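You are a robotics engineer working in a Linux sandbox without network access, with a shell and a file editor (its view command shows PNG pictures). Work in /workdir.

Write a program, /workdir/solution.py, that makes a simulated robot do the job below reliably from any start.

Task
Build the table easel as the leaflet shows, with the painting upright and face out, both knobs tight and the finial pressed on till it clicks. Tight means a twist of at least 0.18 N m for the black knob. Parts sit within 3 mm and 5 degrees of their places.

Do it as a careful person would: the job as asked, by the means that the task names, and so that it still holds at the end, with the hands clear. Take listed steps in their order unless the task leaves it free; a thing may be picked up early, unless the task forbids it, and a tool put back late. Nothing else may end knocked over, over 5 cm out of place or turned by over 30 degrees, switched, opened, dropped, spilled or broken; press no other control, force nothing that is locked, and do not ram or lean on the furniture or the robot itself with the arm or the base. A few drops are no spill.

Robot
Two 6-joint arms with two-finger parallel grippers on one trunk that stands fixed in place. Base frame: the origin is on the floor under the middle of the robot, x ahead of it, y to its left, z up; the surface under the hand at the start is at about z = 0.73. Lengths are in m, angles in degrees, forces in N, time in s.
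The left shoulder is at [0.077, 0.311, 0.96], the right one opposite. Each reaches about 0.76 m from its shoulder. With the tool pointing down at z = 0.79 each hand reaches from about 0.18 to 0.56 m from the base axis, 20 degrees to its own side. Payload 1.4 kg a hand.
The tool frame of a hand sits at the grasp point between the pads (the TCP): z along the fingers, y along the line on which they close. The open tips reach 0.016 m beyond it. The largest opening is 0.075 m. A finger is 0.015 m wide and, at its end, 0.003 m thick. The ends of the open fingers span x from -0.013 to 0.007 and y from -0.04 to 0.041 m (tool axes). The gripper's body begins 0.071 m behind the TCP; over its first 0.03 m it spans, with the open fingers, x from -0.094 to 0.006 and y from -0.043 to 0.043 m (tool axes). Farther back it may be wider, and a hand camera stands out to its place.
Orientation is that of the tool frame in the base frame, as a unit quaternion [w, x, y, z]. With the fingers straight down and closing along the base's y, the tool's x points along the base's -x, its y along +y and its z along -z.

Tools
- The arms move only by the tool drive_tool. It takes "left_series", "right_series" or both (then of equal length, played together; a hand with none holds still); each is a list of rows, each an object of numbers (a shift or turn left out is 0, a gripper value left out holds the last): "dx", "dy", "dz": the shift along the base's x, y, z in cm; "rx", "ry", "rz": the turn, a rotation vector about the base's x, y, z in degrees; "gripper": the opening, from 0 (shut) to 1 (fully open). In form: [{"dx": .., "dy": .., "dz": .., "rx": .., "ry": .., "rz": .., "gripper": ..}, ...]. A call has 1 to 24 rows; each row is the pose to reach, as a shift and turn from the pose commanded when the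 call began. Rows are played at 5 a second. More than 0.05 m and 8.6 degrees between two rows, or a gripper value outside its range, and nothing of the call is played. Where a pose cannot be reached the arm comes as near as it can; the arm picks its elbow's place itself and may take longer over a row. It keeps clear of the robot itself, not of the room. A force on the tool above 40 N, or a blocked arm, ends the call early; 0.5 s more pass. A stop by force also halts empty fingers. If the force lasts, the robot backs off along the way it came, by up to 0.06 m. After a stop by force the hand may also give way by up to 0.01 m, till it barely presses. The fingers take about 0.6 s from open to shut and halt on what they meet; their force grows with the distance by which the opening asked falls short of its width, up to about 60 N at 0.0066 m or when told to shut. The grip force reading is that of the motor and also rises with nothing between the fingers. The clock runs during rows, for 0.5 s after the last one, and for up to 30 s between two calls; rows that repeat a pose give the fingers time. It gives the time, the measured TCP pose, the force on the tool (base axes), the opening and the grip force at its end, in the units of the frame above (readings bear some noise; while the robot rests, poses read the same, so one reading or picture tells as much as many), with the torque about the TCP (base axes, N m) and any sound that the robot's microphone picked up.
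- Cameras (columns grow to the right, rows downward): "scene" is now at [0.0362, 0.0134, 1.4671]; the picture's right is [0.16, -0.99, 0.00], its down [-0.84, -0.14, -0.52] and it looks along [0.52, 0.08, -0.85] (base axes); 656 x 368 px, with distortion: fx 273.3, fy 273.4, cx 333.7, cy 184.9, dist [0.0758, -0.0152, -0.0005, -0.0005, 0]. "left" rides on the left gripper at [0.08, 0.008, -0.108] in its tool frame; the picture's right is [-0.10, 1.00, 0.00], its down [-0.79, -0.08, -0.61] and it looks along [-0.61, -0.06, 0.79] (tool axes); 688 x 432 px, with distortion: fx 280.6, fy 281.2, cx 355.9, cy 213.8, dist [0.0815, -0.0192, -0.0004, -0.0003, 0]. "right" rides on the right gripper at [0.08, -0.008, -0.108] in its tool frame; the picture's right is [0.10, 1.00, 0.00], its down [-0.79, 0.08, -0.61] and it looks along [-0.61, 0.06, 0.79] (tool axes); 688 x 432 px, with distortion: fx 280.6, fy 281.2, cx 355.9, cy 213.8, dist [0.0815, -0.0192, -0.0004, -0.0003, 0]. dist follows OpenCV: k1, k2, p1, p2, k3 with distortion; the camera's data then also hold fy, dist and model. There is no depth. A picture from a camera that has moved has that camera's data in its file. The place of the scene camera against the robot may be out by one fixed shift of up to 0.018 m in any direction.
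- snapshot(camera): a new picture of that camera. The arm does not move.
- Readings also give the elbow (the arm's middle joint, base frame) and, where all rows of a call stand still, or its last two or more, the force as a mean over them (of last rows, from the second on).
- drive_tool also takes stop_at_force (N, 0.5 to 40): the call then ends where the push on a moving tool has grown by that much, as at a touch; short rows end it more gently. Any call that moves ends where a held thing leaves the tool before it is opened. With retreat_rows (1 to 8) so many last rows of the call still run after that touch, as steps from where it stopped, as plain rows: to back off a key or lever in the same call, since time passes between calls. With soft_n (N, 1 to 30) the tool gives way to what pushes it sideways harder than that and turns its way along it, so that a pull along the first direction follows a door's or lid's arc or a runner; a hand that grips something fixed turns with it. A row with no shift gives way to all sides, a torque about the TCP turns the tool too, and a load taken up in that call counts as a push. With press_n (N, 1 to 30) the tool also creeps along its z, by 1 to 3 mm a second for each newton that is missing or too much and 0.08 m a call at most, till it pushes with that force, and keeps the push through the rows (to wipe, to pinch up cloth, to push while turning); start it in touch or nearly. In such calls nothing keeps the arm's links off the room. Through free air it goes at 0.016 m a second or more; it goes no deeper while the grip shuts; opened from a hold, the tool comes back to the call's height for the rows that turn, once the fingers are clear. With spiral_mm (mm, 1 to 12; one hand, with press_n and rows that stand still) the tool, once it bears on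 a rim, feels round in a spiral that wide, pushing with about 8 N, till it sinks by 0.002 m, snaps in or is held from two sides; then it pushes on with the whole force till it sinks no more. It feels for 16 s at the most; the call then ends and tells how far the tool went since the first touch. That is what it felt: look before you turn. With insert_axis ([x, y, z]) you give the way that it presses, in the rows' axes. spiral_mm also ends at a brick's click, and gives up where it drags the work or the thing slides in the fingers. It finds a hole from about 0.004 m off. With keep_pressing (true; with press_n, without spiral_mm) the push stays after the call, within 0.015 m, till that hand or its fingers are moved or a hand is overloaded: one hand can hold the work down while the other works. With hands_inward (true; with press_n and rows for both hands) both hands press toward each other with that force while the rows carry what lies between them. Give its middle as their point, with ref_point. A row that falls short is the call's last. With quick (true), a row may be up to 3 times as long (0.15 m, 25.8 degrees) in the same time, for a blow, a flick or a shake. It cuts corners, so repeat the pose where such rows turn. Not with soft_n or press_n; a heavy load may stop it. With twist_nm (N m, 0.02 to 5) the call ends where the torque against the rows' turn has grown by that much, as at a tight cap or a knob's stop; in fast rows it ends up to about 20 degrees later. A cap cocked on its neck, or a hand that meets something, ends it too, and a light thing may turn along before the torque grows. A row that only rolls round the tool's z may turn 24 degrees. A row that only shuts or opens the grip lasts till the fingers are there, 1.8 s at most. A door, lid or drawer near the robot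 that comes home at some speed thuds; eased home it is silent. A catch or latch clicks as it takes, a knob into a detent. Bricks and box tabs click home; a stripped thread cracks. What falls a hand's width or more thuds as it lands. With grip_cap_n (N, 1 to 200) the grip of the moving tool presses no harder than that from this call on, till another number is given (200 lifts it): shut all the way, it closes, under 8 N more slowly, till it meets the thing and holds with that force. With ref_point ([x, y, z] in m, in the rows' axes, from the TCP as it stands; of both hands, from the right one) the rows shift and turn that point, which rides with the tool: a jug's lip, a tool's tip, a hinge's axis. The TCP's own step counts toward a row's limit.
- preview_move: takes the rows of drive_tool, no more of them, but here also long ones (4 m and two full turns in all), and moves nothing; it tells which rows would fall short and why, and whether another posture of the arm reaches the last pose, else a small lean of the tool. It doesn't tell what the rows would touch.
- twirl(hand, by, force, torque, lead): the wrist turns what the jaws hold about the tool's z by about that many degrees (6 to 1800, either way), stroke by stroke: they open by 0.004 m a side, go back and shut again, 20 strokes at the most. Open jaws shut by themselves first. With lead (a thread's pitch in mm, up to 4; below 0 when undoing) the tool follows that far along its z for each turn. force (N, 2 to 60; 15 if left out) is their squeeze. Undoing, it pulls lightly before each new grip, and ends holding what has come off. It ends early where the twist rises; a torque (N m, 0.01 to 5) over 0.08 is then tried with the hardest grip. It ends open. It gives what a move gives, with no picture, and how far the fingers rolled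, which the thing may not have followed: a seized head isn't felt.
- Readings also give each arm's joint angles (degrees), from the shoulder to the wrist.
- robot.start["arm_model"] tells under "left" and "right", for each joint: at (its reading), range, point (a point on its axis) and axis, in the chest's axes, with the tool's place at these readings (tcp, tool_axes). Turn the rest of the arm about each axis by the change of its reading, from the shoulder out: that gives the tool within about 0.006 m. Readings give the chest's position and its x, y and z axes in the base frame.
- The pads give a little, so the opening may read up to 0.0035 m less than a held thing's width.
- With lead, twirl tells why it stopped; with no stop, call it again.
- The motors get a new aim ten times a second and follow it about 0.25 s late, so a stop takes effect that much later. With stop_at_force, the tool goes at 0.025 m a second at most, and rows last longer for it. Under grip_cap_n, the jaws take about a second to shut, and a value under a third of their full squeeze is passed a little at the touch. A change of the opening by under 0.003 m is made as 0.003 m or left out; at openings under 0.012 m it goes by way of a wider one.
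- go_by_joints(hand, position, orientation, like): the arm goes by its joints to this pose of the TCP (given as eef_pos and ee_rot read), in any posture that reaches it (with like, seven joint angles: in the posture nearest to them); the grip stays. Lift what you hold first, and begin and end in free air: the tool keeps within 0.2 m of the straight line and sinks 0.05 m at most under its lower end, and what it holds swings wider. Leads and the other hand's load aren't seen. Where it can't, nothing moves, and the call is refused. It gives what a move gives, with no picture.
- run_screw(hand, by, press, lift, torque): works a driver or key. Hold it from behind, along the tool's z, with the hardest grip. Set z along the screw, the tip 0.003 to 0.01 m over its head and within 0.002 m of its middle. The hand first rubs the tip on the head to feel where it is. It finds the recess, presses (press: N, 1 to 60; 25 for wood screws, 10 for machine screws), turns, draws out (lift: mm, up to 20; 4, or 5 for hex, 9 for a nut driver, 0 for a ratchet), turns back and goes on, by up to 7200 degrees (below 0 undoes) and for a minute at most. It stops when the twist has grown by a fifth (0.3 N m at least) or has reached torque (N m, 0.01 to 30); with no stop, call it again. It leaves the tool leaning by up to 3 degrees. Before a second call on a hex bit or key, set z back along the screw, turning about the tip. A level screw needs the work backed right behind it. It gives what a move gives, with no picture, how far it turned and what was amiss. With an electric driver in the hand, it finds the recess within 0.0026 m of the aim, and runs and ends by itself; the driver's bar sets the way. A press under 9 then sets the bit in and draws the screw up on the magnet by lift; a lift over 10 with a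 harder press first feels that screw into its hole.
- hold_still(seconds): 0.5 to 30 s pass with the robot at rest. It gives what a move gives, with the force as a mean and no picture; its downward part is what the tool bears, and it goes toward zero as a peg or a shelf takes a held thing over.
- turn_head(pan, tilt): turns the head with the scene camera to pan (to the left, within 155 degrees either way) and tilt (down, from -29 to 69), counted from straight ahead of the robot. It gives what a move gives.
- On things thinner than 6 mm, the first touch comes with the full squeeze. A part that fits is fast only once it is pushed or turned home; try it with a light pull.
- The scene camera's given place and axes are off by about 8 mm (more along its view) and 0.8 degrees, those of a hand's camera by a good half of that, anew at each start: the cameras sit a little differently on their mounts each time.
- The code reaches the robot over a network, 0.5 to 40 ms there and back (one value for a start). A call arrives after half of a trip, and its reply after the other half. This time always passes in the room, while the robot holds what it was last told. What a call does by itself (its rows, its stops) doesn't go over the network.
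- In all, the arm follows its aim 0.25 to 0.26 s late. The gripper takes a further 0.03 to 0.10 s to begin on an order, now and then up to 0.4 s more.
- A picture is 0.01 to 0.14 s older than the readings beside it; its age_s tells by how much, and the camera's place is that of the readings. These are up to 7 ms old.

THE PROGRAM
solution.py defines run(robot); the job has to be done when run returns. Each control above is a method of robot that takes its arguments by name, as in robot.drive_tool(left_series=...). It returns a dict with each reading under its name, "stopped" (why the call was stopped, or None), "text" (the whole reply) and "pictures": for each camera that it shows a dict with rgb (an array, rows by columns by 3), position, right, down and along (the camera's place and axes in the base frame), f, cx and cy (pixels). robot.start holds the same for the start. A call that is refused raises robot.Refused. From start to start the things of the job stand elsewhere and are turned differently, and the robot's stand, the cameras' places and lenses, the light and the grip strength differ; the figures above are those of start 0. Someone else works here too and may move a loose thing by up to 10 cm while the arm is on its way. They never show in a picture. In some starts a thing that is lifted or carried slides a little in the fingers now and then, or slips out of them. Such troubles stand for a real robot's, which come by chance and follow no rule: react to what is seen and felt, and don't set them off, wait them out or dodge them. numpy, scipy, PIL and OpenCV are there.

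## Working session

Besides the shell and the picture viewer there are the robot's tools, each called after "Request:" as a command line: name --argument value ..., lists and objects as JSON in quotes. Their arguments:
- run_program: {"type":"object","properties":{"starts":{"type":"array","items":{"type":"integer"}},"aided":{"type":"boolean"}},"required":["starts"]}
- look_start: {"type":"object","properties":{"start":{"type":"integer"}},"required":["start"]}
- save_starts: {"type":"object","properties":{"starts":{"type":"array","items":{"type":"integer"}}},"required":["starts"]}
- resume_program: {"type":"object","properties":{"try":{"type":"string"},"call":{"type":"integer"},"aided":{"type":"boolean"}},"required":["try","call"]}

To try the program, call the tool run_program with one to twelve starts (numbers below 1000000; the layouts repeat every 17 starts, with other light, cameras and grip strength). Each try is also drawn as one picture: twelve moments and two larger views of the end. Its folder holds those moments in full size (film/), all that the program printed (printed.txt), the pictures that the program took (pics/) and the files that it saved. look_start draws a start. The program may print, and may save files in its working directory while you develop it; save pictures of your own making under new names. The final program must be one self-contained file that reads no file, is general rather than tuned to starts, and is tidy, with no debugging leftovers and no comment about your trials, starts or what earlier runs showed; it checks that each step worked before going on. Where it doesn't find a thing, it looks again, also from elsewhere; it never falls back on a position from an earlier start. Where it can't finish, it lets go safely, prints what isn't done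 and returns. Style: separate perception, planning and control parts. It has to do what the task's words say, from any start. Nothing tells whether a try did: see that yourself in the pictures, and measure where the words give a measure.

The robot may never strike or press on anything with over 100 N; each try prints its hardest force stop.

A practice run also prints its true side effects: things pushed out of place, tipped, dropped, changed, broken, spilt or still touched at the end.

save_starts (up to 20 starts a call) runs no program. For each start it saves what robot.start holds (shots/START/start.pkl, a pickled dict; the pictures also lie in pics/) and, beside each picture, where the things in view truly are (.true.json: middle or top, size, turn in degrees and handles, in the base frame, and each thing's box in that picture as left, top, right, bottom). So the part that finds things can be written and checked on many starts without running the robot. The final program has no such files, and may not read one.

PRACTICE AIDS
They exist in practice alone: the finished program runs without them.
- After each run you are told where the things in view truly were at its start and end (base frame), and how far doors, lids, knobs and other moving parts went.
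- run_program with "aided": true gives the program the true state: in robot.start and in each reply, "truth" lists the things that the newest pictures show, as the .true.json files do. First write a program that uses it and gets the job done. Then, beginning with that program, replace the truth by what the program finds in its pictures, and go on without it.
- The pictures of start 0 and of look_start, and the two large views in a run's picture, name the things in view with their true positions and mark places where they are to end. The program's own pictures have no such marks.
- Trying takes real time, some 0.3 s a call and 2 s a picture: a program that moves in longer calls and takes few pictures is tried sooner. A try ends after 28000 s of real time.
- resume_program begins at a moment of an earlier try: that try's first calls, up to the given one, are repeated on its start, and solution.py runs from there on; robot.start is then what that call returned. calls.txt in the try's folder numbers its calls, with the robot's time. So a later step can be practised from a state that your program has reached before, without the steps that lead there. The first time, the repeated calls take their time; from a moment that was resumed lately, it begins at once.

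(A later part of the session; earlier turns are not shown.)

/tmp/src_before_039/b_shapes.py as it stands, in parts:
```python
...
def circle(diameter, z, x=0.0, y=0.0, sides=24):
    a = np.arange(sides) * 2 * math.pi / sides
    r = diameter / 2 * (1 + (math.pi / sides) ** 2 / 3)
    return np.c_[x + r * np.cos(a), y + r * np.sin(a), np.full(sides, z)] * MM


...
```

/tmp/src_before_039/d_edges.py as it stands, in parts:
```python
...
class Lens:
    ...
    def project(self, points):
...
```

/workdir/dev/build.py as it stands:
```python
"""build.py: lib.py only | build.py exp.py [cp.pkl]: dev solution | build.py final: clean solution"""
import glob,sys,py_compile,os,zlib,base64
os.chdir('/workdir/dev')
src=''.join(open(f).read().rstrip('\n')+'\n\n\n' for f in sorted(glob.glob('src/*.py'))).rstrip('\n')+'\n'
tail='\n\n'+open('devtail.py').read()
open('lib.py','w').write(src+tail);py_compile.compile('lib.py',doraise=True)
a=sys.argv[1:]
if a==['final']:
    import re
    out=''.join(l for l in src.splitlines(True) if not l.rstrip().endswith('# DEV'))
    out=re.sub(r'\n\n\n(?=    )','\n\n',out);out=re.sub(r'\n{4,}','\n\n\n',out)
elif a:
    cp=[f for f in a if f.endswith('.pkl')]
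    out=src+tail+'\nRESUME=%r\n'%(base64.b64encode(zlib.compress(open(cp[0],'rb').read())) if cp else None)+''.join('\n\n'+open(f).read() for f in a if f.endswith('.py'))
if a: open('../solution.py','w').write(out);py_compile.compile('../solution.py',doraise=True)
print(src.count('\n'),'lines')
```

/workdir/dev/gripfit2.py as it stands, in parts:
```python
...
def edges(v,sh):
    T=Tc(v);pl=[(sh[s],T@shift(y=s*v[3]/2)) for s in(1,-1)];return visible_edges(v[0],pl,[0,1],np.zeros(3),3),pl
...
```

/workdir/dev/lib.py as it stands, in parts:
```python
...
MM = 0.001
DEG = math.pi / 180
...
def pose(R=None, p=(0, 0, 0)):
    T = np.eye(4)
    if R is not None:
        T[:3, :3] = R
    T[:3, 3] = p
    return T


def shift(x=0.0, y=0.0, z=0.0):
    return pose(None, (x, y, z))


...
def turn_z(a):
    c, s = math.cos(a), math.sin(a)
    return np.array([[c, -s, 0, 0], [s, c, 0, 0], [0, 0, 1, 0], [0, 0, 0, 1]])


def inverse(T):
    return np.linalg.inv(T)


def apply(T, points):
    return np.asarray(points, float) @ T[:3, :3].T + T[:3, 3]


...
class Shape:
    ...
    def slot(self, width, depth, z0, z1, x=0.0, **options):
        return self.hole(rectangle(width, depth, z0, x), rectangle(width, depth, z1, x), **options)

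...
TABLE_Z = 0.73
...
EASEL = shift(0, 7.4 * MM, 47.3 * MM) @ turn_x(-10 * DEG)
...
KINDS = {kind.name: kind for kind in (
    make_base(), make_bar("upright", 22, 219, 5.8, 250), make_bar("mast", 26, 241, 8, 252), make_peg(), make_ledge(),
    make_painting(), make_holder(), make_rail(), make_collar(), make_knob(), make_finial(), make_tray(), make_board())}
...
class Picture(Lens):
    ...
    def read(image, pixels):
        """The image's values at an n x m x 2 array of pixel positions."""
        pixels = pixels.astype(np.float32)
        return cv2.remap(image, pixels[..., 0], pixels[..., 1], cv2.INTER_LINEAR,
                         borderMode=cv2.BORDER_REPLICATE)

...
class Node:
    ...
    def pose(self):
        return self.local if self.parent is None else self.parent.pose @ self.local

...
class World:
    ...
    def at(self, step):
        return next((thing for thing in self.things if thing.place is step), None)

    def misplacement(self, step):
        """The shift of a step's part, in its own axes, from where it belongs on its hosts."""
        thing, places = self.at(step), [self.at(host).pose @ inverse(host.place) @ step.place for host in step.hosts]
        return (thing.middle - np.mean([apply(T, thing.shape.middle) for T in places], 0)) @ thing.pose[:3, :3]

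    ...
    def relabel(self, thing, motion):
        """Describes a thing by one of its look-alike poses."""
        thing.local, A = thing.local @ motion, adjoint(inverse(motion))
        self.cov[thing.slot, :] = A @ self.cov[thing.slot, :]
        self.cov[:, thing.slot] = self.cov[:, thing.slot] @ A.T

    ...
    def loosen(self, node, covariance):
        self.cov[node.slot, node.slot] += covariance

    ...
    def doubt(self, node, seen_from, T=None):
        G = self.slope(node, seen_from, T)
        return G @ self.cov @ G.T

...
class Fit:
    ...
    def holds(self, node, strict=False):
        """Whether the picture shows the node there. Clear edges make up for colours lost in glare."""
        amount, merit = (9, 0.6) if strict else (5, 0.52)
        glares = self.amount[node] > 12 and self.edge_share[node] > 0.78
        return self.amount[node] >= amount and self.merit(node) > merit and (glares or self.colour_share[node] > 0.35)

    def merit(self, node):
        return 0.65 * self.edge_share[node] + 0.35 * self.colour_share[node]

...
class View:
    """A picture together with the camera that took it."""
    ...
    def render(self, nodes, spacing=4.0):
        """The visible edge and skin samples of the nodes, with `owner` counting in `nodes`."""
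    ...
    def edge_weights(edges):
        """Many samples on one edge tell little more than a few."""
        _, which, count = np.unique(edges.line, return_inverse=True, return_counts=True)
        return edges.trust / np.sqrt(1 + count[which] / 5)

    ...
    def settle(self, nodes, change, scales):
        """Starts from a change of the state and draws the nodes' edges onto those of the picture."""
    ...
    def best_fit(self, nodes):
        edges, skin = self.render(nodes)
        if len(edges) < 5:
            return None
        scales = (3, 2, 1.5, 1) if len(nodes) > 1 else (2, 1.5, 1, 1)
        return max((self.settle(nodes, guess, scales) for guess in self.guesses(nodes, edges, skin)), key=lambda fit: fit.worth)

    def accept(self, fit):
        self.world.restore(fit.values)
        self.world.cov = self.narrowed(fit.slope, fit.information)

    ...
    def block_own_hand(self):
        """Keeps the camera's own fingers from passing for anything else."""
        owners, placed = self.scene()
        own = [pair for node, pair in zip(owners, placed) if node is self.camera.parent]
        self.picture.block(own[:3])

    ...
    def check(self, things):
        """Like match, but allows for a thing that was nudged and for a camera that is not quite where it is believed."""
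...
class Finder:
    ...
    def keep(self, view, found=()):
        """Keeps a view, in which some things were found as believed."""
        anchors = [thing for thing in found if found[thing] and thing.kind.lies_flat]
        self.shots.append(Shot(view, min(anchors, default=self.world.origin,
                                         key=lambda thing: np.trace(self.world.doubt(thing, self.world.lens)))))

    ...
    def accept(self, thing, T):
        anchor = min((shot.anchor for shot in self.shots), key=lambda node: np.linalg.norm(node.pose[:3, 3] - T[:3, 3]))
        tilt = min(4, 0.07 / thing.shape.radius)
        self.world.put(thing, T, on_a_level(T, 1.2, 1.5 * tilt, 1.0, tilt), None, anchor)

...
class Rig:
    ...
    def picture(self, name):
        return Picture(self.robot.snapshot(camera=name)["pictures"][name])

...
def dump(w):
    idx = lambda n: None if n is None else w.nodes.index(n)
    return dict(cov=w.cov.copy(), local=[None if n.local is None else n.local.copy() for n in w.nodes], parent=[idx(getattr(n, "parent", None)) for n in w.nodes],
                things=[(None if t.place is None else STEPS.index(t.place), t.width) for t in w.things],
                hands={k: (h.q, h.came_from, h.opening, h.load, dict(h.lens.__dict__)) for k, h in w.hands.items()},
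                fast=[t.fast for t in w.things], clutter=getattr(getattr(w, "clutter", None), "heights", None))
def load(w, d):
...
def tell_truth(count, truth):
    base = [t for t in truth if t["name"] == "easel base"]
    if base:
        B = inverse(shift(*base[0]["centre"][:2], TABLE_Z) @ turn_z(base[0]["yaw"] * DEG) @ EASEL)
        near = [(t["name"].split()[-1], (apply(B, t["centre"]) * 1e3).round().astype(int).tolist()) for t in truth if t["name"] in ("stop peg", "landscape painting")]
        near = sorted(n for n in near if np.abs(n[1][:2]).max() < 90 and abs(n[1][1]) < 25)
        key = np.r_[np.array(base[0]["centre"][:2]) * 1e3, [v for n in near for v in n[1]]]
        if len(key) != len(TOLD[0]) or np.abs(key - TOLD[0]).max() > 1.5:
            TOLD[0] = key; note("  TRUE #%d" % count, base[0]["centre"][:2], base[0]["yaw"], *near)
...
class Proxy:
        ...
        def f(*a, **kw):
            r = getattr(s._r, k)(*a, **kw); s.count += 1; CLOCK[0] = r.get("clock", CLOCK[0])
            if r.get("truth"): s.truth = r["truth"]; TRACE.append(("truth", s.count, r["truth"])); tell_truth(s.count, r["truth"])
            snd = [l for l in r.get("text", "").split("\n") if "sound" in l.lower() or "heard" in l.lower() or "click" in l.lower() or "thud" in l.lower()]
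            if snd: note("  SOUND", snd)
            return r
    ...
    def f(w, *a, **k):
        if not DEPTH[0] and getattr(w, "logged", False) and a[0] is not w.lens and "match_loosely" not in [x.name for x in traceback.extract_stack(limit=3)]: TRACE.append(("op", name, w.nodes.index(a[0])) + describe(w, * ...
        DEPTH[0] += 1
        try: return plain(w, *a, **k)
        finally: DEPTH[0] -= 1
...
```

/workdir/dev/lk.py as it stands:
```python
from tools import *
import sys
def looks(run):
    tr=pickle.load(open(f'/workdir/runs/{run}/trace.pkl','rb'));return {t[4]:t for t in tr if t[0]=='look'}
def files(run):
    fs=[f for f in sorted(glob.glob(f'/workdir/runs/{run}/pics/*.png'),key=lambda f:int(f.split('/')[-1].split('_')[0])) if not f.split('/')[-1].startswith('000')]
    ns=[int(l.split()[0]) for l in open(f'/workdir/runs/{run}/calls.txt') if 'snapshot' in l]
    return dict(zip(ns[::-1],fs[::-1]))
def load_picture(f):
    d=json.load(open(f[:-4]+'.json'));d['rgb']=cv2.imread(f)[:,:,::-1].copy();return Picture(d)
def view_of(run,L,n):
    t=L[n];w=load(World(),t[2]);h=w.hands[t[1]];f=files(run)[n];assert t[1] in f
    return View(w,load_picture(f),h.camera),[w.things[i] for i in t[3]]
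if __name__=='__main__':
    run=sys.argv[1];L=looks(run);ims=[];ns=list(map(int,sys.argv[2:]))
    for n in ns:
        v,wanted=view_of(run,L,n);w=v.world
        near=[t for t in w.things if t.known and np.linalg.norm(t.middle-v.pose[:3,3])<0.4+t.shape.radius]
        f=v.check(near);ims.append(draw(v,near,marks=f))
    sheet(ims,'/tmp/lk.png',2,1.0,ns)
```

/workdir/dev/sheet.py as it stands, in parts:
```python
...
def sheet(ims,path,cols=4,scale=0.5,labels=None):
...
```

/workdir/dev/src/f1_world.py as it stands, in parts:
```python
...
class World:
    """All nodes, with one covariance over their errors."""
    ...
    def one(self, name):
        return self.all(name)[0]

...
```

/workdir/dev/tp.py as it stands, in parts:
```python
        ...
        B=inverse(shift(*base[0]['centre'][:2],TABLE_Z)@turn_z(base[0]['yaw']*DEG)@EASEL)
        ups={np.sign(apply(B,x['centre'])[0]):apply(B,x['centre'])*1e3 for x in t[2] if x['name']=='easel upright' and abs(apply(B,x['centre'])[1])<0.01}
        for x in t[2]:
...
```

```bash
cd /workdir/dev; cat > pd1.py <<'E'
"""collects looks at placed pegs with truth -> /tmp/peglooks.pkl"""
from lk import *
out=[]
for run in '032_start28 032_start44 033_start57 033_start60 034_start76 034_start80 035_start75 035_start82 035_start83'.split():
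    tr=pickle.load(open(f'/workdir/runs/{run}/trace.pkl','rb'));F=files(run)
    truths={t[1]:t[2] for t in tr if t[0]=='truth'}
    for t in tr:
        if t[0]!='look': continue
        w=load(World(),t[2]) if any(World0.things[i].kind.name=='peg' for i in t[3]) else None
        if not w or not w.one('ledge').place: continue
        peg=[w.things[i] for i in t[3] if w.things[i].kind.name=='peg'][0]
        T=truths.get(t[4],[]);base=[x for x in T if x['name']=='easel base'];pegs=[x for x in T if x['name']=='stop peg']
        if not base or not pegs or not peg.place: continue
        B=inverse(shift(*base[0]["centre"][:2], TABLE_Z) @ turn_z(base[0]["yaw"] * DEG) @ EASEL)
        ps=[apply(B,p['centre'])*1e3 for p in pegs];ps=[p for p in ps if p[0]*peg.place.place[0,3]>0]
        us=[apply(B,p['centre'])*1e3 for p in T if p['name']=='easel upright'];us=[p for p in us if p[0]*peg.place.place[0,3]>0]
        if ps: out.append(dict(run=run,n=t[4],hand=t[1],state=t[2],peg=w.things.index(peg),file=F[t[4]],true=ps[0],up=us[0] if us else None))
    print(run,len(out),base and base[0],flush=True)
pickle.dump(out,open('/tmp/peglooks.pkl','wb'))
E
sed -i 's/^out=\[\]/out=[];World0=World()/' pd1.py; time python pd1.py | cut -c1-250; grep -n "def misplacement" -A12 src/f1_world.py; grep -n "def check" -A28 src/f2_view.py
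```

```text
032_start28 48 {'name': 'easel base', 'centre': [0.409, -0.085, 0.756], 'size': [0.2, 0.17, 0.051], 'yaw': -97.0, 'tilt': 0, 'foot_top_z': [0.73, 0.781]}
032_start44 109 {'name': 'easel base', 'centre': [0.3, -0.062, 0.756], 'size': [0.2, 0.17, 0.051], 'yaw': 168.0, 'tilt': 0, 'foot_top_z': [0.73, 0.781]}
033_start57 153 {'name': 'easel base', 'centre': [0.396, 0.052, 0.756], 'size': [0.2, 0.17, 0.051], 'yaw': 168.0, 'tilt': 0, 'foot_top_z': [0.73, 0.781]}
033_start60 193 {'name': 'easel base', 'centre': [0.344, -0.088, 0.756], 'size': [0.2, 0.17, 0.051], 'yaw': 156.0, 'tilt': 0, 'foot_top_z': [0.73, 0.781]}
034_start76 230 {'name': 'easel base', 'centre': [0.365, 0.08, 0.756], 'size': [0.2, 0.17, 0.051], 'yaw': -175.0, 'tilt': 0, 'foot_top_z': [0.73, 0.781]}
034_start80 269 {'name': 'easel base', 'centre': [0.431, -0.005, 0.756], 'size': [0.2, 0.17, 0.051], 'yaw': 162.0, 'tilt': 0, 'foot_top_z': [0.73, 0.781]}
035_start75 296 {'name': 'easel base', 'centre': [0.468, 0.066, 0.756], 'size': [0.2, 0.17, 0.051], 'yaw': -160.0, 'tilt': 0, 'foot_top_z': [0.73, 0.781]}
035_start82 339 {'name': 'easel base', 'centre': [0.282, 0.057, 0.756], 'size': [0.2, 0.17, 0.051], 'yaw': 179.0, 'tilt': 0, 'foot_top_z': [0.73, 0.781]}
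035_start83 388 {'name': 'easel base', 'centre': [0.402, 0.131, 0.756], 'size': [0.2, 0.17, 0.051], 'yaw': 170.0, 'tilt': 0, 'foot_top_z': [0.73, 0.781]}
195:    def misplacement(self, step):
196-        """The shift of a step's part, in its own axes, from where it belongs on its hosts."""
197-        thing, places = self.at(step), [self.at(host).pose @ inverse(host.place) @ step.place for host in step.hosts]
198-        return (thing.middle - np.mean([apply(T, thing.shape.middle) for T in places], 0)) @ thing.pose[:3, :3]
199-
200-    def held_by(self, hand):
201-        return next((thing for thing in self.things if thing.parent is hand), None)
202-
203-    def values(self):
204-        return [node.local for node in self.nodes]
205-
206-    def restore(self, values):
207-        for node, local in zip(self.nodes, values):
323:    def check(self, things):
324-        """Like match, but allows for a thing that was nudged and for a camera that is not quite where it is believed."""
325-        self.block_own_hand()
326-        found = self.match([thing for thing in things if thing.known])
327-        amount = self.amounts([thing for thing in found if thing.holder is not self.camera.parent])
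328-        missed = sorted((thing for thing in amount if not found[thing]), key=amount.get, reverse=True)
329-        if 2 * sum(amount[thing] for thing in missed) > sum(amount.values()):
330-            found.update(self.match_loosely({thing: found[thing] for thing in amount}, [self.camera.parent, missed[0].root]))
331-        for thing in sorted(found, key=lambda thing: -thing.shape.radius):
332-            if not found[thing]:
333-                found.update(self.match([thing]))
334-            if found[thing] < (0.8 if thing.holder else 0.6):
335-                group = {each: found[each] for each in found if thing in (each, each.parent)}
336-                found.update(self.match_loosely(group, [thing], 0.0 if thing.parent or thing.kind.lies_flat else 0.65))
337-            if not found[thing] and thing.holder is self.camera.parent is not None:
338-                found[thing] = self.match_pivoted(thing)
339-        return found
340-
341-
342-def distinct(points, score, gap, count, among=None):
343-    """The indices of the best points that lie at least `gap` apart."""
344-    order, chosen = np.argsort(-score)[:among or 60 * count], []
345-    while len(order) and len(chosen) < count:
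346-        chosen.append(order[0])
347-        order = order[np.linalg.norm(points[order] - points[order[0]], axis=1) > gap]
348-    return chosen
349-
350-
real	1m51.934s
user	1m40.598s
sys	0m8.096s
```

```bash
cd /workdir/dev; cat > pd2.py <<'E'
from lk import *
D=pickle.load(open('/tmp/peglooks.pkl','rb'));part=int(sys.argv[1]);rng=np.random.default_rng(part);R=[]
for i,d in enumerate(D):
    if i%2!=part: continue
    w=load(World(),d['state']);h=w.hands[d['hand']];peg=w.things[d['peg']];st=peg.place
    v=View(w,load_picture(d['file']),h.camera)
    near=[t for t in w.things if t.known and np.linalg.norm(t.middle-v.pose[:3,3])<0.4+t.shape.radius]
    sd0=np.sqrt(w.cov[peg.slot,peg.slot][2,2])*1e3
    s0=dump(w);f=v.check(near);online=w.misplacement(st)[2]*1e3
    true=d['true'][1] if d['up'] is None else (d['true'][1]*2-d['up'][1])/2
    load(w,s0);v.check([t for t in near if t is not peg]);s1=dump(w);es=[]
    for k in (-3,0,3):
        load(w,s1);w.relabel(peg,shift(z=(true+k)*MM-w.misplacement(st)[2]));w.loosen(peg,peg.surprises)
        fit=v.best_fit([peg]);ok=bool(fit and fit.holds(peg))
        if ok: v.accept(fit)
        es.append((w.misplacement(st)[2]*1e3-true if ok else np.nan, fit.merit(peg) if fit else 0, np.sqrt(w.doubt(peg,w.at(st.hosts[0]))[2,2])*1e3))
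    cam=apply(inverse(peg.pose),v.pose[:3,3])
    R.append(dict(i=i,true=true,online=online-true,sd0=sd0,es=np.array(es),cam=cam))
pickle.dump(R,open(f'/tmp/pd2_{part}.pkl','wb'))
E
cat > pd3.py <<'E'
import pickle,numpy as np
R=sorted(sum((pickle.load(open(f'/tmp/pd2_{p}.pkl','rb')) for p in (0,1)),[]),key=lambda r:r['i'])
on=np.array([r['online'] for r in R]);print('online',np.percentile(on,[1,5,25,50,75,95,99]).round(1))
cam=np.array([r['cam'] for r in R]);dist=np.linalg.norm(cam,axis=1);c=cam/dist[:,None];E=np.array([r['es'] for r in R])
def show(tag,m):
    e=E[m][...,0].ravel();ok=np.isfinite(e)&(E[m][...,2].ravel()<1.2)
    print('%-26s'%tag,m.sum(),'told %.2f'%ok.mean(),np.percentile(e[ok],[2,10,50,90,98]).round(1) if ok.any() else '', 'bad>2: %.2f'%np.mean(np.abs(e[ok])>2))
show('all',dist>0)
for a,b in((-1,-0.7),(-0.7,-0.3),(-0.3,0.1),(0.1,0.4),(0.4,0.7),(0.7,0.85),(0.85,1)): show(f'cos {a}..{b}',(c[:,2]>a)&(c[:,2]<=b))
for a,b in((0,.13),(.13,.16),(.16,.2),(.2,1)): show(f'dist {a}..{b}',(dist>a)&(dist<=b))
for a,b in((-1,-0.8),(-0.8,-0.6),(-0.6,-0.3),(-0.3,1)): show(f'down {a}..{b}',(c[:,1]>a)&(c[:,1]<=b))
e=E[...,0].ravel();m=E[...,1].ravel();ok=np.isfinite(e)&(E[...,2].ravel()<1.2)
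for a,b in((0.5,0.6),(0.6,0.67),(0.67,0.75),(0.75,0.82),(0.82,1)):
    k=ok&(m>a)&(m<=b);print('merit',a,b,k.sum(),np.percentile(e[k],[2,10,50,90,98]).round(1),np.mean(np.abs(e[k])>2).round(2))
E
export OMP_NUM_THREADS=1 OPENBLAS_NUM_THREADS=1; time (python pd2.py 0 & python pd2.py 1; wait); python pd3.py
```

```text
online [-3.3 -0.9 -0.3  0.2  0.7  4.6  5.9]
all                        388 told 0.77 [-2.1 -0.8  0.2  2.3  5.2] bad>2: 0.13
cos -1..-0.7               61 told 0.46 [-0.7 -0.   0.7  1.1  2.4] bad>2: 0.04
cos -0.7..-0.3             27 told 0.20 [-0.3 -0.3  0.2  1.5  1.6] bad>2: 0.00
cos -0.3..0.1              17 told 0.51 [-0.9 -0.5  0.3  0.7  2.4] bad>2: 0.04
cos 0.1..0.4               41 told 0.98 [-1.3 -0.8  0.4  1.1  6.4] bad>2: 0.07
cos 0.4..0.7               145 told 0.96 [-2.4 -0.6  0.2  3.6  5.4] bad>2: 0.21
cos 0.7..0.85              72 told 0.91 [-2.2 -1.2 -0.   1.   3.4] bad>2: 0.10
cos 0.85..1                25 told 0.40 [-2.7 -1.2 -0.3  0.3  0.6] bad>2: 0.07
dist 0..0.13               0 told nan  bad>2: nan
dist 0.13..0.16            61 told 0.83 [-2.8 -1.   0.2  1.4  4.3] bad>2: 0.12
dist 0.16..0.2             175 told 0.83 [-2.2 -0.7  0.2  2.4  5.1] bad>2: 0.14
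dist 0.2..1                152 told 0.66 [-1.7 -0.8  0.2  2.4  5.4] bad>2: 0.13
down -1..-0.8              109 told 0.98 [-2.4 -0.7  0.4  4.1  5.6] bad>2: 0.24
down -0.8..-0.6            51 told 0.87 [-2.9 -0.7  0.1  2.4  5.2] bad>2: 0.17
down -0.6..-0.3            66 told 0.80 [-2.2 -1.3 -0.2  1.   3. ] bad>2: 0.07
down -0.3..1               162 told 0.58 [-1.1 -0.8  0.2  1.1  2.5] bad>2: 0.04
merit 0.5 0.6 69 [-1.7 -0.5  0.6  5.1  7.3] 0.39
merit 0.6 0.67 129 [-2.1 -0.8  0.5  4.1  5.6] 0.24
merit 0.67 0.75 262 [-2.5 -1.   0.3  2.9  5.4] 0.19
merit 0.75 0.82 238 [-2.2 -0.8  0.1  1.   1.9] 0.05
merit 0.82 1 193 [-1.1 -0.7  0.   0.9  1.2] 0.0
real	3m59.560s
user	7m26.129s
sys	0m21.065s
/workdir/dev/pd3.py:7: RuntimeWarning: Mean of empty slice.
  print('%-26s'%tag,m.sum(),'told %.2f'%ok.mean(),np.percentile(e[ok],[2,10,50,90,98]).round(1) if ok.any() else '', 'bad>2: %.2f'%np.mean(np.abs(e[ok])>2))
numpy/_core/_methods.py:144: RuntimeWarning: invalid value encountered in scalar divide
  ret = ret.dtype.type(ret / rcount)
numpy/_core/fromnumeric.py:3860: RuntimeWarning: Mean of empty slice.
  return _methods._mean(a, axis=axis, dtype=dtype,
```

```bash
cd /workdir/dev; cat > pd4.py <<'E'
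from lk import *
D=pickle.load(open('/tmp/peglooks.pkl','rb'))
R=sorted(sum((pickle.load(open(f'/tmp/pd2_{p}.pkl','rb')) for p in (0,1)),[]),key=lambda r:r['i'])
bad=[r for r in R if abs(r['es'][1,0])>2 and r['es'][1,2]<1.2];keep=[]
for r in bad:
    if not keep or np.linalg.norm(r['cam']-keep[-1]['cam'])>0.03: keep.append(r)
print(len(bad),len(keep));ims=[];labs=[]
for r in keep[:24]:
    d=D[r['i']];w=load(World(),d['state']);h=w.hands[d['hand']];peg=w.things[d['peg']];v=View(w,load_picture(d['file']),h.camera)
    v.check([t for t in w.things if t is not peg and t.known and np.linalg.norm(t.middle-v.pose[:3,3])<0.4+t.shape.radius])
    w.relabel(peg,shift(z=r['true']*MM-w.misplacement(peg.place)[2]))
    c=apply(inverse(v.pose)@peg.pose,np.array([0,0,0.016*np.sign(r['cam'][2])]));p=v.picture.project(c[None])[0];k=105/(0.02/c[2]*280)
    im=cv2.warpAffine(v.picture.rgb[:,:,::-1].copy(),np.array([[k,0,105-k*p[0]],[0,k,105-k*p[1]]]),(210,210),flags=cv2.INTER_CUBIC);im=np.clip(255*(im/255.)**0.7,0,255).astype(np.uint8)
    for q in v.render([peg],3.0)[0].pixel: cv2.circle(im,tuple(((q-p)*k+105).astype(int)),1,(0,255,0),-1)
    ims.append(im);labs.append('%d %.1f m%.2f'%(r['i'],*r['es'][1,:2]))
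sheet(ims,'/tmp/lk.png',6,1.0,labs)
E
python pd4.py; grep -n "def lathe" -A34 src/b_shapes.py; grep -n "def visible_edges" -A52 src/d_edges.py
```

```text
27 22
124:    def lathe(self, profile, **options):
125-        return self.body([circle(d, z) for z, d in profile], **options)
126-
127-    def slot(self, width, depth, z0, z1, x=0.0, **options):
128-        return self.hole(rectangle(width, depth, z0, x), rectangle(width, depth, z1, x), **options)
129-
130-    def bore(self, diameter, z0, z1, x=0.0, **options):
131-        return self.hole(circle(diameter, z0, x), circle(diameter, z1, x), **options)
132-
133-    @property
134-    def colours(self):
135-        return np.unique(self.skin_colour[self.skin_colour >= 0])
136-
137-    @property
138-    def heart(self):
139-        """The middle of the coloured skin, without metal tips."""
140-        return (self.skin.min(0) + self.skin.max(0)) / 2
141-
142-    def balls(self):
143-        """Balls (x, y, z, radius) that roughly fill the shape."""
144-        balls = []
145-        for solid in self.solids:
146-            low, high = solid.corners.min(0), solid.corners.max(0)
147-            radius = (high - low).min() / 2
148-            counts = np.ceil((high - low - 2 * radius) / max(1.5 * radius, 12 * MM) - 1e-6).astype(int) + 1
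149-            axes = [np.linspace(a + radius, b - radius, n) for a, b, n in zip(low, high, counts)]
150-            balls += [(*centre, radius) for centre in itertools.product(*axes)]
151-        return np.array(balls)
152-
153-    def hides(self, eye, points):
154-        """Which of the points (own axes) lie behind this shape, seen from the eye."""
155-        rays = points - eye
156-        reach = np.linalg.norm(rays, axis=1)
157-        hidden = np.zeros(len(points), bool)
158-
208:def visible_edges(picture, placed, wanted, up, spacing=4.0):
209-    samples = unhidden(picture, placed, wanted, functools.partial(outline, spacing=spacing))
210-    samples.trust = samples.trust * np.where(samples.contour & (samples.far_face @ up < -0.8), 0.45, 1.0)
211-    samples.line = samples.line + 1000 * samples.owner
212-    return thin_out_crowded(samples, spacing)
213-
214-
215-def visible_skin(picture, placed, wanted, edges):
216-    samples = unhidden(picture, placed, wanted, skin_spots)
217-    if len(samples) and len(edges):
218-        samples = samples.pick(cKDTree(edges.pixel).query(samples.pixel)[0] > 1.6)
219-    return samples
220-
221-
222-def thin_out_crowded(samples, spacing):
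223-    """Edges that run side by side blur into one: drop inner ones, trust contours less."""
224-    pairs = cKDTree(samples.pixel).query_pairs(math.hypot(3.0, spacing * 0.6), output_type="ndarray")
225-    i, j = pairs.T
226-    gap = np.abs(np.sum((samples.pixel[i] - samples.pixel[j]) * samples.normal[i], 1))
227-    parallel = np.abs(np.sum(samples.normal[i] * samples.normal[j], 1)) > 0.94
228-    crowded = np.zeros(len(samples), bool)
229-    crowded[pairs[parallel & (gap < 3.0) & (gap > 0.5) & (samples.line[i] != samples.line[j])]] = True
230-    samples.trust = samples.trust * np.where(crowded, 0.5, 1.0)
231-    return samples.pick(~crowded | samples.contour)
232-
233-
234-def nearest_edges(picture, samples, scale):
235-    """Per sample the picture's best edge within about `scale` pixels along the normal: its offset and quality (0 to 1)."""
236-    offsets = np.arange(-2 * scale - 1, 2 * scale + 1.01, PROFILE_STEP)
237-    if not len(samples):
238-        return np.zeros(0), np.zeros(0)
239-    normal = samples.normal[:, None]
240-    tangent = normal[..., ::-1] * (-1, 1)
241-    middle = samples.pixel[:, None] + offsets[:, None] * normal
242-    dx, dy = (sum(picture.read(slope, middle + k * tangent) for k in (-1.3, 0, 1.3)) / 3 for slope in picture.slopes)
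243-    across = np.linalg.norm(dx * normal[..., :1] + dy * normal[..., 1:], axis=2)
244-    lengthwise = np.linalg.norm(dx * tangent[..., :1] + dy * tangent[..., 1:], axis=2)
245-    strength = np.maximum(across - 0.7 * lengthwise, 0) * picture.inside(middle, 1)
246-    left, mid, right = strength[:, :-2], strength[:, 1:-1], strength[:, 2:]
247-    fine = 0.5 * (left - right) / np.minimum(left - 2 * mid + right, -1e-9)
248-    where = offsets[1:-1] + np.clip(fine, -0.5, 0.5) * PROFILE_STEP
249-    crest = np.where((mid > left) & (mid >= right), mid, 0.0)
250-    quality = crest ** 2 / (crest ** 2 + 0.015 ** 2)
251-    best = np.arange(len(samples)), (quality * np.sqrt(crest) * np.exp(-0.5 * (where / scale) ** 2)).argmax(1)
252-    return where[best], quality[best]
```

View /tmp/lk.png

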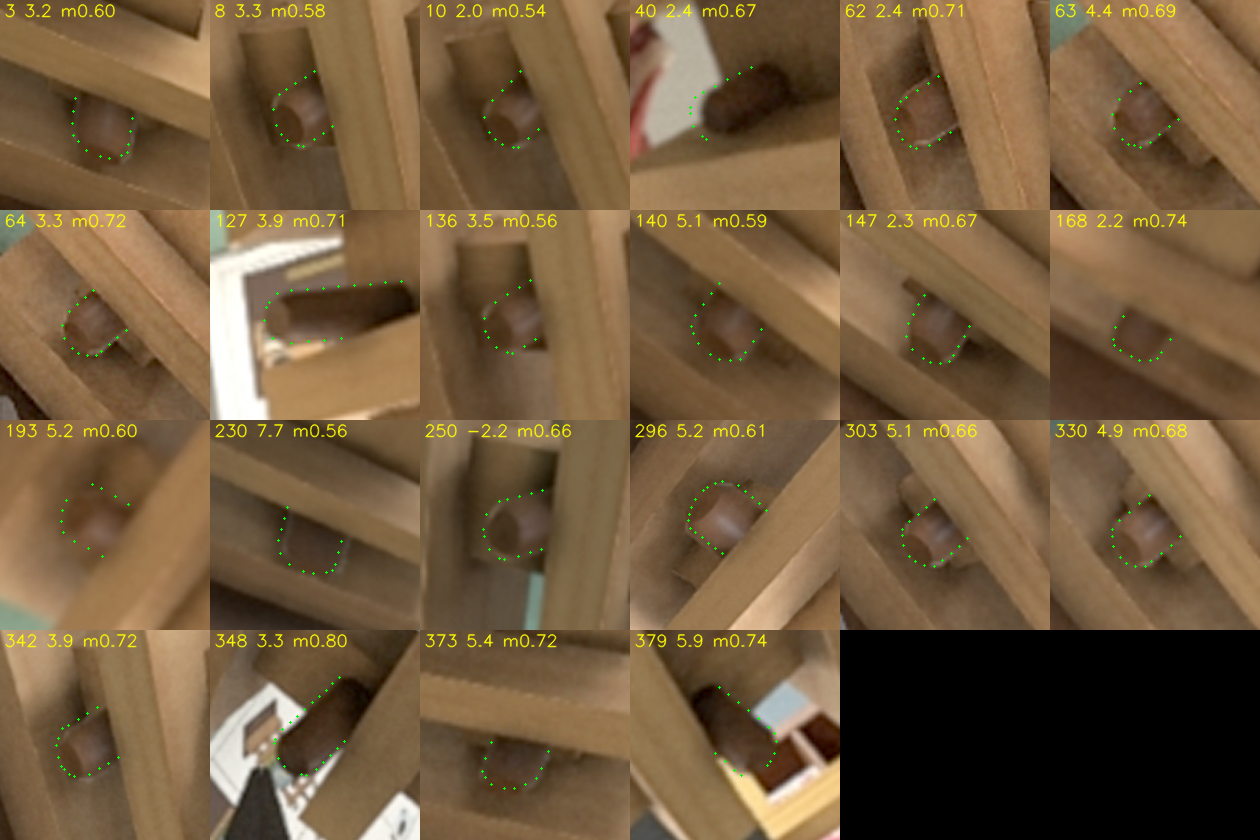

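```bash
cd /workdir/dev; sed -n 1,122p src/b_shapes.py; grep -n "^def outline" -A36 src/d_edges.py
```

```text
# ======================================================================
# Shapes: the edges that a camera sees, and the convex solids that hide them
# ======================================================================

COLOURS = ("beech", "birch", "walnut", "brass", "black", "canvas", "sky", "field", "green top", "blue top")


def rectangle(width, depth, z, x=0.0, y=0.0):
    return np.array([[x + i * width / 2, y + j * depth / 2, z]
                     for i, j in ((1, -1), (1, 1), (-1, 1), (-1, -1))]) * MM


def circle(diameter, z, x=0.0, y=0.0, sides=24):
    a = np.arange(sides) * 2 * math.pi / sides
    r = diameter / 2 * (1 + (math.pi / sides) ** 2 / 3)
    return np.c_[x + r * np.cos(a), y + r * np.sin(a), np.full(sides, z)] * MM


def hull_planes(points):
    planes = ConvexHull(points).equations
    return planes[np.unique(planes.round(5), axis=0, return_index=True)[1]]


@dataclass(eq=False)
class Solid:
    """A convex piece: its corners, the planes that bound it, and those of its holes."""
    corners: np.ndarray
    planes: np.ndarray
    holes: list
    colour: str = None


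class Shape:
    """A part's model. Its pieces are given as stacks of rings, in mm."""

    def __init__(self):
        self.start, self.end = np.zeros((0, 3)), np.zeros((0, 3))
        self.face_a, self.face_b = np.zeros((0, 3)), np.zeros((0, 3))
        self.sharp, self.line = np.zeros(0, bool), np.zeros(0, int)
        self.trust = np.zeros(0)
        self.solids = []
        self.corners, self.middle, self.radius = np.zeros((0, 3)), np.zeros(3), 0.0
        self.skin, self.skin_normal = np.zeros((0, 3)), np.zeros((0, 3))
        self.skin_area, self.skin_colour = np.zeros(0), np.zeros(0, int)

    def _edges(self, start, end, face_a, face_b, sharp, trust, one_line):
        n = len(start)
        first = self.line.max() + 1 if len(self.line) else 0
        self.start, self.end = np.r_[self.start, start], np.r_[self.end, end]
        self.face_a = np.r_[self.face_a, np.broadcast_to(face_a, (n, 3))]
        self.face_b = np.r_[self.face_b, np.broadcast_to(face_b, (n, 3))]
        self.sharp = np.r_[self.sharp, np.broadcast_to(sharp, n)]
        self.trust = np.r_[self.trust, np.broadcast_to(trust, n)]
        self.line = np.r_[self.line, first + (np.arange(n) * 4 // n if one_line else np.arange(n))]

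    @staticmethod
    def _sides(lower, upper):
        return unit(np.cross(np.roll(lower + upper, -1, 0) - lower - upper, upper - lower))

    def _cover(self, points, colour, count=360):
        """Strews points of one colour evenly over a convex piece."""
        hull = ConvexHull(points)
        a, b, c = points[hull.simplices].transpose(1, 0, 2)
        area = np.cumsum(np.linalg.norm(np.cross(b - a, c - a), axis=1))
        k = np.arange(count)
        facet = np.searchsorted(area, (k + 0.5) / count * area[-1])
        u, v = np.sqrt(k * 0.7549 % 1)[:, None], (k * 0.5698 % 1)[:, None]
        self.skin = np.r_[self.skin, (1 - u) * a[facet] + u * (1 - v) * b[facet] + u * v * c[facet]]
        self.skin_normal = np.r_[self.skin_normal, hull.equations[facet, :3]]
        self.skin_area = np.r_[self.skin_area, np.full(count, hull.area / count)]
        self.skin_colour = np.r_[self.skin_colour, np.full(count, COLOURS.index(colour))]

    def paint(self, colour, low, high):
        """Gives the skin within a box (mm) another colour, or none."""
        inside = np.all((self.skin >= np.multiply(low, MM)) & (self.skin <= np.multiply(high, MM)), axis=1)
        self.skin_colour[inside] = COLOURS.index(colour) if colour else -1
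        return self

    def body(self, rings, colour=None, at=np.eye(4), ends=(1, 1), trust=1.0):
        """A convex piece; `ends` tells how far to trust its two end rims."""
        rings = [apply(at, r) for r in rings]
        is_round = len(rings[0]) > 4
        sides = [self._sides(a, b) for a, b in zip(rings, rings[1:])]
        for a, b, n in zip(rings, rings[1:], sides):
            self._edges(a, b, np.roll(n, 1, 0), n, not is_round, trust, is_round)
        faces = [-at[:3, 2]] + sides + [at[:3, 2]]
        rims = [ends[0]] + [1] * (len(rings) - 2) + [ends[1]]
        for ring, a, b, rim in zip(rings, faces, faces[1:], rims):
            if np.any(rim):
                crease = np.sum(a * b * np.ones_like(ring), axis=1) < math.cos(50 * DEG)
                self._edges(ring, np.roll(ring, -1, 0), a, b, crease, np.multiply(rim, trust), is_round)
        points = np.concatenate([r[::2] if is_round else r for r in rings])
        self.solids.append(Solid(points, hull_planes(points), [], colour))
        self.corners = np.r_[self.corners, points]
        self.middle = (self.corners.min(0) + self.corners.max(0)) / 2
        self.radius = np.linalg.norm(self.corners - self.middle, axis=1).max()
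        if colour:
            self._cover(points, colour)
        return self

    def hole(self, lower, upper, at=np.eye(4), open_ends=(True, True)):
        """A hole through the last piece."""
        lower, upper = apply(at, lower), apply(at, upper)
        wall = -self._sides(lower, upper)
        for ring, out, is_open in zip((lower, upper), (-at[:3, 2], at[:3, 2]), open_ends):
            if is_open:
                self._edges(ring, np.roll(ring, -1, 0), wall, out, True, 1.0, len(ring) > 4)
        every = 2 if len(lower) > 4 else 1
        planes = hull_planes(np.r_[lower[::every], upper[::every]])
        self.solids[-1].holes.append(planes)
        self.skin_colour[np.all(self.skin @ planes[:, :3].T + planes[:, 3] < MM, axis=1)] = -1
        return self

    def label(self, ring, colour):
        """A flat label on an upward face."""
        self._edges(ring, np.roll(ring, -1, 0), Z, Z, True, 1.0, False)
        points = np.r_[ring, ring - 0.05 * MM * Z]
        self.solids.append(Solid(points, hull_planes(points), [], colour))
        return self

    def block(self, width, depth, z0, z1, x=0.0, y=0.0, **options):
        return self.body([rectangle(width, depth, z, x, y) for z in (z0, z1)], **options)
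147:def outline(picture, shape, T, spacing):
148-    """Points along those edges of a shape (at T in the camera's axes) that face the camera."""
149-    eye = inverse(T)[:3, 3]
150-    view = unit(eye - (shape.start + shape.end) / 2)
151-    facing_a, facing_b = np.sum(shape.face_a * view, 1), np.sum(shape.face_b * view, 1)
152-    contour = (facing_a > 0) != (facing_b > 0)
153-    edges = np.flatnonzero((contour | (shape.sharp & (facing_a > 0))) & (shape.trust > 0))
154-    a, b = apply(T, shape.start[edges]), apply(T, shape.end[edges])
155-    length = np.linalg.norm(np.cross(unit(a), unit(b)), axis=1) * picture.focal[0]
156-    count = np.floor(length / spacing + (edges * 0.618) % 1).astype(int)
157-    edge = np.repeat(edges, count)
158-    along = (np.arange(len(edge)) - np.repeat(np.cumsum(count) - count, count) + 0.5) / np.repeat(count, count)
159-    run = shape.end[edge] - shape.start[edge]
160-    local = shape.start[edge] + run * along[:, None]
161-    point = apply(T, local)
162-    pixel = picture.project(point)
163-    tangent = unit(picture.project(point + unit(run) @ T[:3, :3].T * 1e-4) - pixel)
164-    away = np.where((facing_a[edge] < facing_b[edge])[:, None], shape.face_a[edge], shape.face_b[edge])
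165-    samples = Samples(edge=edge, along=along, local=local, point=point, pixel=pixel,
166-                          normal=np.c_[tangent[:, 1], -tangent[:, 0]], contour=contour[edge],
167-                          far_face=away @ T[:3, :3].T, line=shape.line[edge], trust=shape.trust[edge],
168-                          owner=np.zeros(len(edge), int))
169-    return samples.pick((point[:, 2] > 0.02) & picture.inside(pixel))
170-
171-
172-def skin_spots(picture, shape, T, most=70):
173-    """Points of known colour on those faces of a shape that face the camera."""
174-    point = apply(T, shape.skin)
175-    pixel = picture.project(point)
176-    facing = -np.sum(unit(point) * (shape.skin_normal @ T[:3, :3].T), 1)
177-    good = np.flatnonzero((facing > 0.25 + 0.5 * (np.arange(len(point)) * 0.382 % 1)) & (shape.skin_colour >= 0)
178-                          & (point[:, 2] > 0.02) & picture.inside(pixel))
179-    good = good[::max(1, math.ceil(len(good) / most))]
180-    return Samples(local=shape.skin[good], point=point[good], pixel=pixel[good], colour=shape.skin_colour[good],
181-                   normal=np.tile([0.6, 0.8], (len(good), 1)), owner=np.zeros(len(good), int))
182-
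183-
```

```bash
cd /workdir/dev; cat > pd5.py <<'E'
"""caches the states after matching all but the peg"""
from lk import *
D=pickle.load(open('/tmp/peglooks.pkl','rb'));part=int(sys.argv[1]);R=[]
for i,d in enumerate(D):
    if i%2!=part: continue
    w=load(World(),d['state']);h=w.hands[d['hand']];peg=w.things[d['peg']]
    v=View(w,load_picture(d['file']),h.camera)
    v.check([t for t in w.things if t is not peg and t.known and np.linalg.norm(t.middle-v.pose[:3,3])<0.4+t.shape.radius])
    s=dump(w);s['clutter']=None
    R.append(dict(d,i=i,state=s,true=d['true'][1] if d['up'] is None else (d['true'][1]*2-d['up'][1])/2))
pickle.dump(R,open(f'/tmp/pd5_{part}.pkl','wb'))
E
export OMP_NUM_THREADS=1 OPENBLAS_NUM_THREADS=1; time (python pd5.py 0 & python pd5.py 1; wait)
```

```text
real	1m11.593s
user	2m15.115s
sys	0m5.264s
```

```bash
cd /workdir/dev; sed -i 's/^                          normal=np.c_\[tangent/                      normal=np.c_[tangent/; s/^                          far_face=away/                      far_face=away/; s/^                          owner=np.zeros(len(edge), int))/                      owner=np.zeros(len(edge), int))/' src/d_edges.py; cat > pd6.py <<'E'
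from lk import *
import lib
part=int(sys.argv[1]);D=pickle.load(open(f'/tmp/pd5_{part}.pkl','rb'));R=collections.defaultdict(list)
S=KINDS['peg'].shape;sharp0=S.sharp.copy()
ring=lambda z:(np.abs(np.abs(S.start[:,2])-z*MM)<1e-6)&(np.abs(np.abs(S.end[:,2])-z*MM)<1e-6)
def plain(v,peg): return v.best_fit([peg])
def scan(v,peg,key):
    w=v.world;s=peg.slot.start+2;col=w.cov[:,s]/w.cov[s,s]
    if len(v.render([peg])[0])<5: return None
    fits=[v.settle([peg],col*k*MM,(1.5,1,1)) for k in np.arange(-8,8.1,2)]
    return max(fits,key=key)
V={'A':(sharp0,plain),'B':(sharp0|ring(24),plain),'C':(sharp0|ring(22.5),plain),
   'D':(sharp0|ring(24),lambda v,p:scan(v,p,lambda f:f.merit(p)-0.005*f.surprise-(f.amount[p]<5)))}
for d in D:
    w=load(World(),d['state']);h=w.hands[d['hand']];peg=w.things[d['peg']];st=peg.place;true=d['true']
    v=View(w,load_picture(d['file']),h.camera);v.block_own_hand()
    for name,(sharp,method) in V.items():
        S.sharp=sharp;es=[]
        for k in (-2,2):
            load(w,d['state']);w.relabel(peg,shift(z=(true+k)*MM-w.misplacement(st)[2]));w.loosen(peg,peg.surprises)
            fit=method(v,peg);ok=bool(fit and fit.holds(peg))
            if ok: v.accept(fit)
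            es.append((w.misplacement(st)[2]*1e3-true if ok else np.nan, fit.merit(peg) if fit else 0, np.sqrt(w.doubt(peg,w.at(st.hosts[0]))[2,2])*1e3))
        R[name].append(dict(i=d['i'],true=true,es=np.array(es),cam=apply(inverse(peg.pose),v.pose[:3,3])))
pickle.dump(dict(R),open(f'/tmp/pd6_{part}.pkl','wb'))
E
cat > pd7.py <<'E'
import pickle,numpy as np,warnings;warnings.simplefilter('ignore')
P=[pickle.load(open(f'/tmp/pd6_{p}.pkl','rb')) for p in (0,1)]
for name in P[0]:
    R=P[0][name]+P[1][name]
    cam=np.array([r['cam'] for r in R]);dist=np.linalg.norm(cam,axis=1);c=cam/dist[:,None];E=np.array([r['es'] for r in R])
    def show(tag,m,least=0):
        e=E[m][...,0].ravel();ok=np.isfinite(e)&(E[m][...,2].ravel()<1.2)&(E[m][...,1].ravel()>least)
        print(name,'%-12s'%tag,m.sum(),'told %.2f'%ok.mean(),np.percentile(e[ok],[2,10,50,90,98]).round(1) if ok.any() else '', 'bad>2: %.3f'%np.mean(np.abs(e[ok])>2),'merit %.2f'%E[m][...,1].ravel()[ok].mean())
    show('all',dist>0);show('steep',c[:,1]<-0.6);show('level',c[:,1]>-0.6);show('m>.7',dist>0,0.7)
E
export OMP_NUM_THREADS=1 OPENBLAS_NUM_THREADS=1; python build.py; time (python pd6.py 0 & python pd6.py 1; wait); python pd7.py
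```

```text
4079 lines
A all          388 told 0.77 [-1.8 -0.8  0.2  1.9  5.2] bad>2: 0.116 merit 0.74
A steep        160 told 0.94 [-1.9 -0.7  0.3  3.3  5.4] bad>2: 0.183 merit 0.73
A level        228 told 0.65 [-1.8 -0.9  0.1  1.   3.1] bad>2: 0.047 merit 0.75
A m>.7         388 told 0.52 [-1.2 -0.7  0.1  1.   4. ] bad>2: 0.047 merit 0.79
B all          388 told 0.77 [-1.1 -0.7  0.2  1.3  5.3] bad>2: 0.080 merit 0.71
B steep        159 told 0.94 [-1.1 -0.6  0.3  2.4  5.4] bad>2: 0.127 merit 0.72
B level        229 told 0.66 [-1.1 -0.8  0.1  1.   2.4] bad>2: 0.033 merit 0.71
B m>.7         388 told 0.46 [-1.1 -0.7  0.1  0.9  1.3] bad>2: 0.008 merit 0.76
C all          388 told 0.59 [-2.4 -0.9  0.6  3.2  5. ] bad>2: 0.317 merit 0.59
C steep        160 told 0.81 [-1.2 -0.4  1.7  4.1  5.4] bad>2: 0.427 merit 0.58
C level        228 told 0.44 [-2.8 -1.4 -0.1  2.4  3.4] bad>2: 0.174 merit 0.60
C m>.7         388 told 0.01 [-2.6 -2.  -1.4 -0.5 -0.3] bad>2: 0.111 merit 0.73
D all          388 told 0.77 [-5.7 -0.8  0.   1.   2.2] bad>2: 0.062 merit 0.73
D steep        158 told 0.97 [-5.5 -0.8  0.   0.9  2.8] bad>2: 0.065 merit 0.73
D level        230 told 0.64 [-5.8 -0.9  0.1  1.1  2.1] bad>2: 0.058 merit 0.72
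D m>.7         388 told 0.53 [-5.7 -0.8  0.   0.9  1.3] bad>2: 0.041 merit 0.77
real	1m11.029s
user	2m16.701s
sys	0m3.574s
```

```bash
cd /workdir/dev; python - <<'E'
s=open('pd6.py').read()
i=s.index("V={");j=s.index("for d in D:")
s=s[:i]+'''def ends(f):
    m=np.abs(f.edges.local[:,2])>22.4*MM;return f.edges.support[m].sum()/(View.edge_weights(f.edges)[m].sum()+2)
B=sharp0|ring(24)
V={'B':(B,plain),'E':(B,lambda v,p:scan(v,p,lambda f:ends(f)-0.005*f.surprise)),'F':(B,lambda v,p:scan(v,p,lambda f:f.edges.support.sum()-0.05*f.surprise)),
 'G':(B,lambda v,p:scan(v,p,lambda f:math.sqrt(f.amount[p])*(f.merit(p)-0.55)-0.02*f.surprise))}
'''+s[j:]
s=s.replace("[2,2])*1e3))","[2,2])*1e3,ends(fit) if fit and len(fit.edges) else -1))")
open('pd6.py','w').write(s)
s=open('pd7.py').read()
s=s.replace("least=0):","least=0,col=1):").replace("(E[m][...,1].ravel()>least)","(E[m][...,col].ravel()>least)").replace("show('steep',c[:,1]<-0.6);show('level',c[:,1]>-0.6);","show('m>.65',dist>0,0.65);")+"    [show('end>%.2f'%t,dist>0,t,3) for t in (0.05,0.1,0.15,0.2)]\n"
open('pd7.py','w').write(s)
E
export OMP_NUM_THREADS=1 OPENBLAS_NUM_THREADS=1; time (python pd6.py 0 & python pd6.py 1; wait); python pd7.py
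```

```text
B all          388 told 0.77 [-1.1 -0.7  0.2  1.3  5.3] bad>2: 0.082 merit 0.71
B m>.65        388 told 0.63 [-1.1 -0.7  0.1  1.   2. ] bad>2: 0.025 merit 0.74
B m>.7         388 told 0.46 [-1.1 -0.7  0.1  0.9  1.3] bad>2: 0.008 merit 0.76
B end>0.05     388 told 0.70 [-1.1 -0.7  0.1  1.   2.4] bad>2: 0.026 merit 0.72
B end>0.10     388 told 0.65 [-1.1 -0.7  0.1  0.9  1.4] bad>2: 0.010 merit 0.73
B end>0.15     388 told 0.54 [-1.2 -0.7  0.1  0.9  1.2] bad>2: 0.000 merit 0.74
B end>0.20     388 told 0.40 [-1.1 -0.6  0.2  0.9  1.2] bad>2: 0.000 merit 0.75
E all          388 told 0.76 [-5.9 -0.8  0.   0.9  3.8] bad>2: 0.061 merit 0.72
E m>.65        388 told 0.64 [-1.3 -0.7  0.   0.8  1.2] bad>2: 0.030 merit 0.74
E m>.7         388 told 0.48 [-1.4 -0.7  0.1  0.9  1.2] bad>2: 0.035 merit 0.76
E end>0.05     388 told 0.73 [-5.8 -0.8  0.   0.9  2.4] bad>2: 0.056 merit 0.72
E end>0.10     388 told 0.69 [-5.6 -0.8  0.   0.9  1.9] bad>2: 0.047 merit 0.73
E end>0.15     388 told 0.59 [-4.5 -0.8  0.1  0.9  1.6] bad>2: 0.039 merit 0.73
E end>0.20     388 told 0.42 [-1.3 -0.7  0.1  0.9  2. ] bad>2: 0.040 merit 0.75
F all          388 told 0.77 [-5.6 -0.8  0.   0.9  1.8] bad>2: 0.049 merit 0.73
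F m>.65        388 told 0.68 [-5.1 -0.8  0.   0.8  1.2] bad>2: 0.027 merit 0.74
F m>.7         388 told 0.53 [-5.6 -0.8  0.1  0.8  1.2] bad>2: 0.029 merit 0.76
F end>0.05     388 told 0.73 [-5.2 -0.8  0.   0.9  1.7] bad>2: 0.039 merit 0.73
F end>0.10     388 told 0.69 [-5.6 -0.8  0.1  0.9  1.2] bad>2: 0.032 merit 0.74
F end>0.15     388 told 0.58 [-5.5 -0.8  0.1  0.9  1.2] bad>2: 0.027 merit 0.74
F end>0.20     388 told 0.41 [-4.2 -0.7  0.1  0.9  1.2] bad>2: 0.025 merit 0.75
G all          388 told 0.77 [-5.6 -0.8  0.   1.   2. ] bad>2: 0.048 merit 0.73
G m>.65        388 told 0.68 [-4.9 -0.8  0.   0.8  1.2] bad>2: 0.027 merit 0.75
G m>.7         388 told 0.53 [-5.3 -0.8  0.   0.9  1.2] bad>2: 0.027 merit 0.76
G end>0.05     388 told 0.73 [-3.4 -0.8  0.   0.9  1.8] bad>2: 0.035 merit 0.73
G end>0.10     388 told 0.69 [-4.9 -0.8  0.   0.9  1.6] bad>2: 0.028 merit 0.74
G end>0.15     388 told 0.58 [-1.4 -0.8  0.1  0.9  1.3] bad>2: 0.024 merit 0.75
G end>0.20     388 told 0.41 [-1.4 -0.7  0.1  0.9  1.3] bad>2: 0.019 merit 0.76
real	1m52.080s
user	3m38.444s
sys	0m3.538s
```

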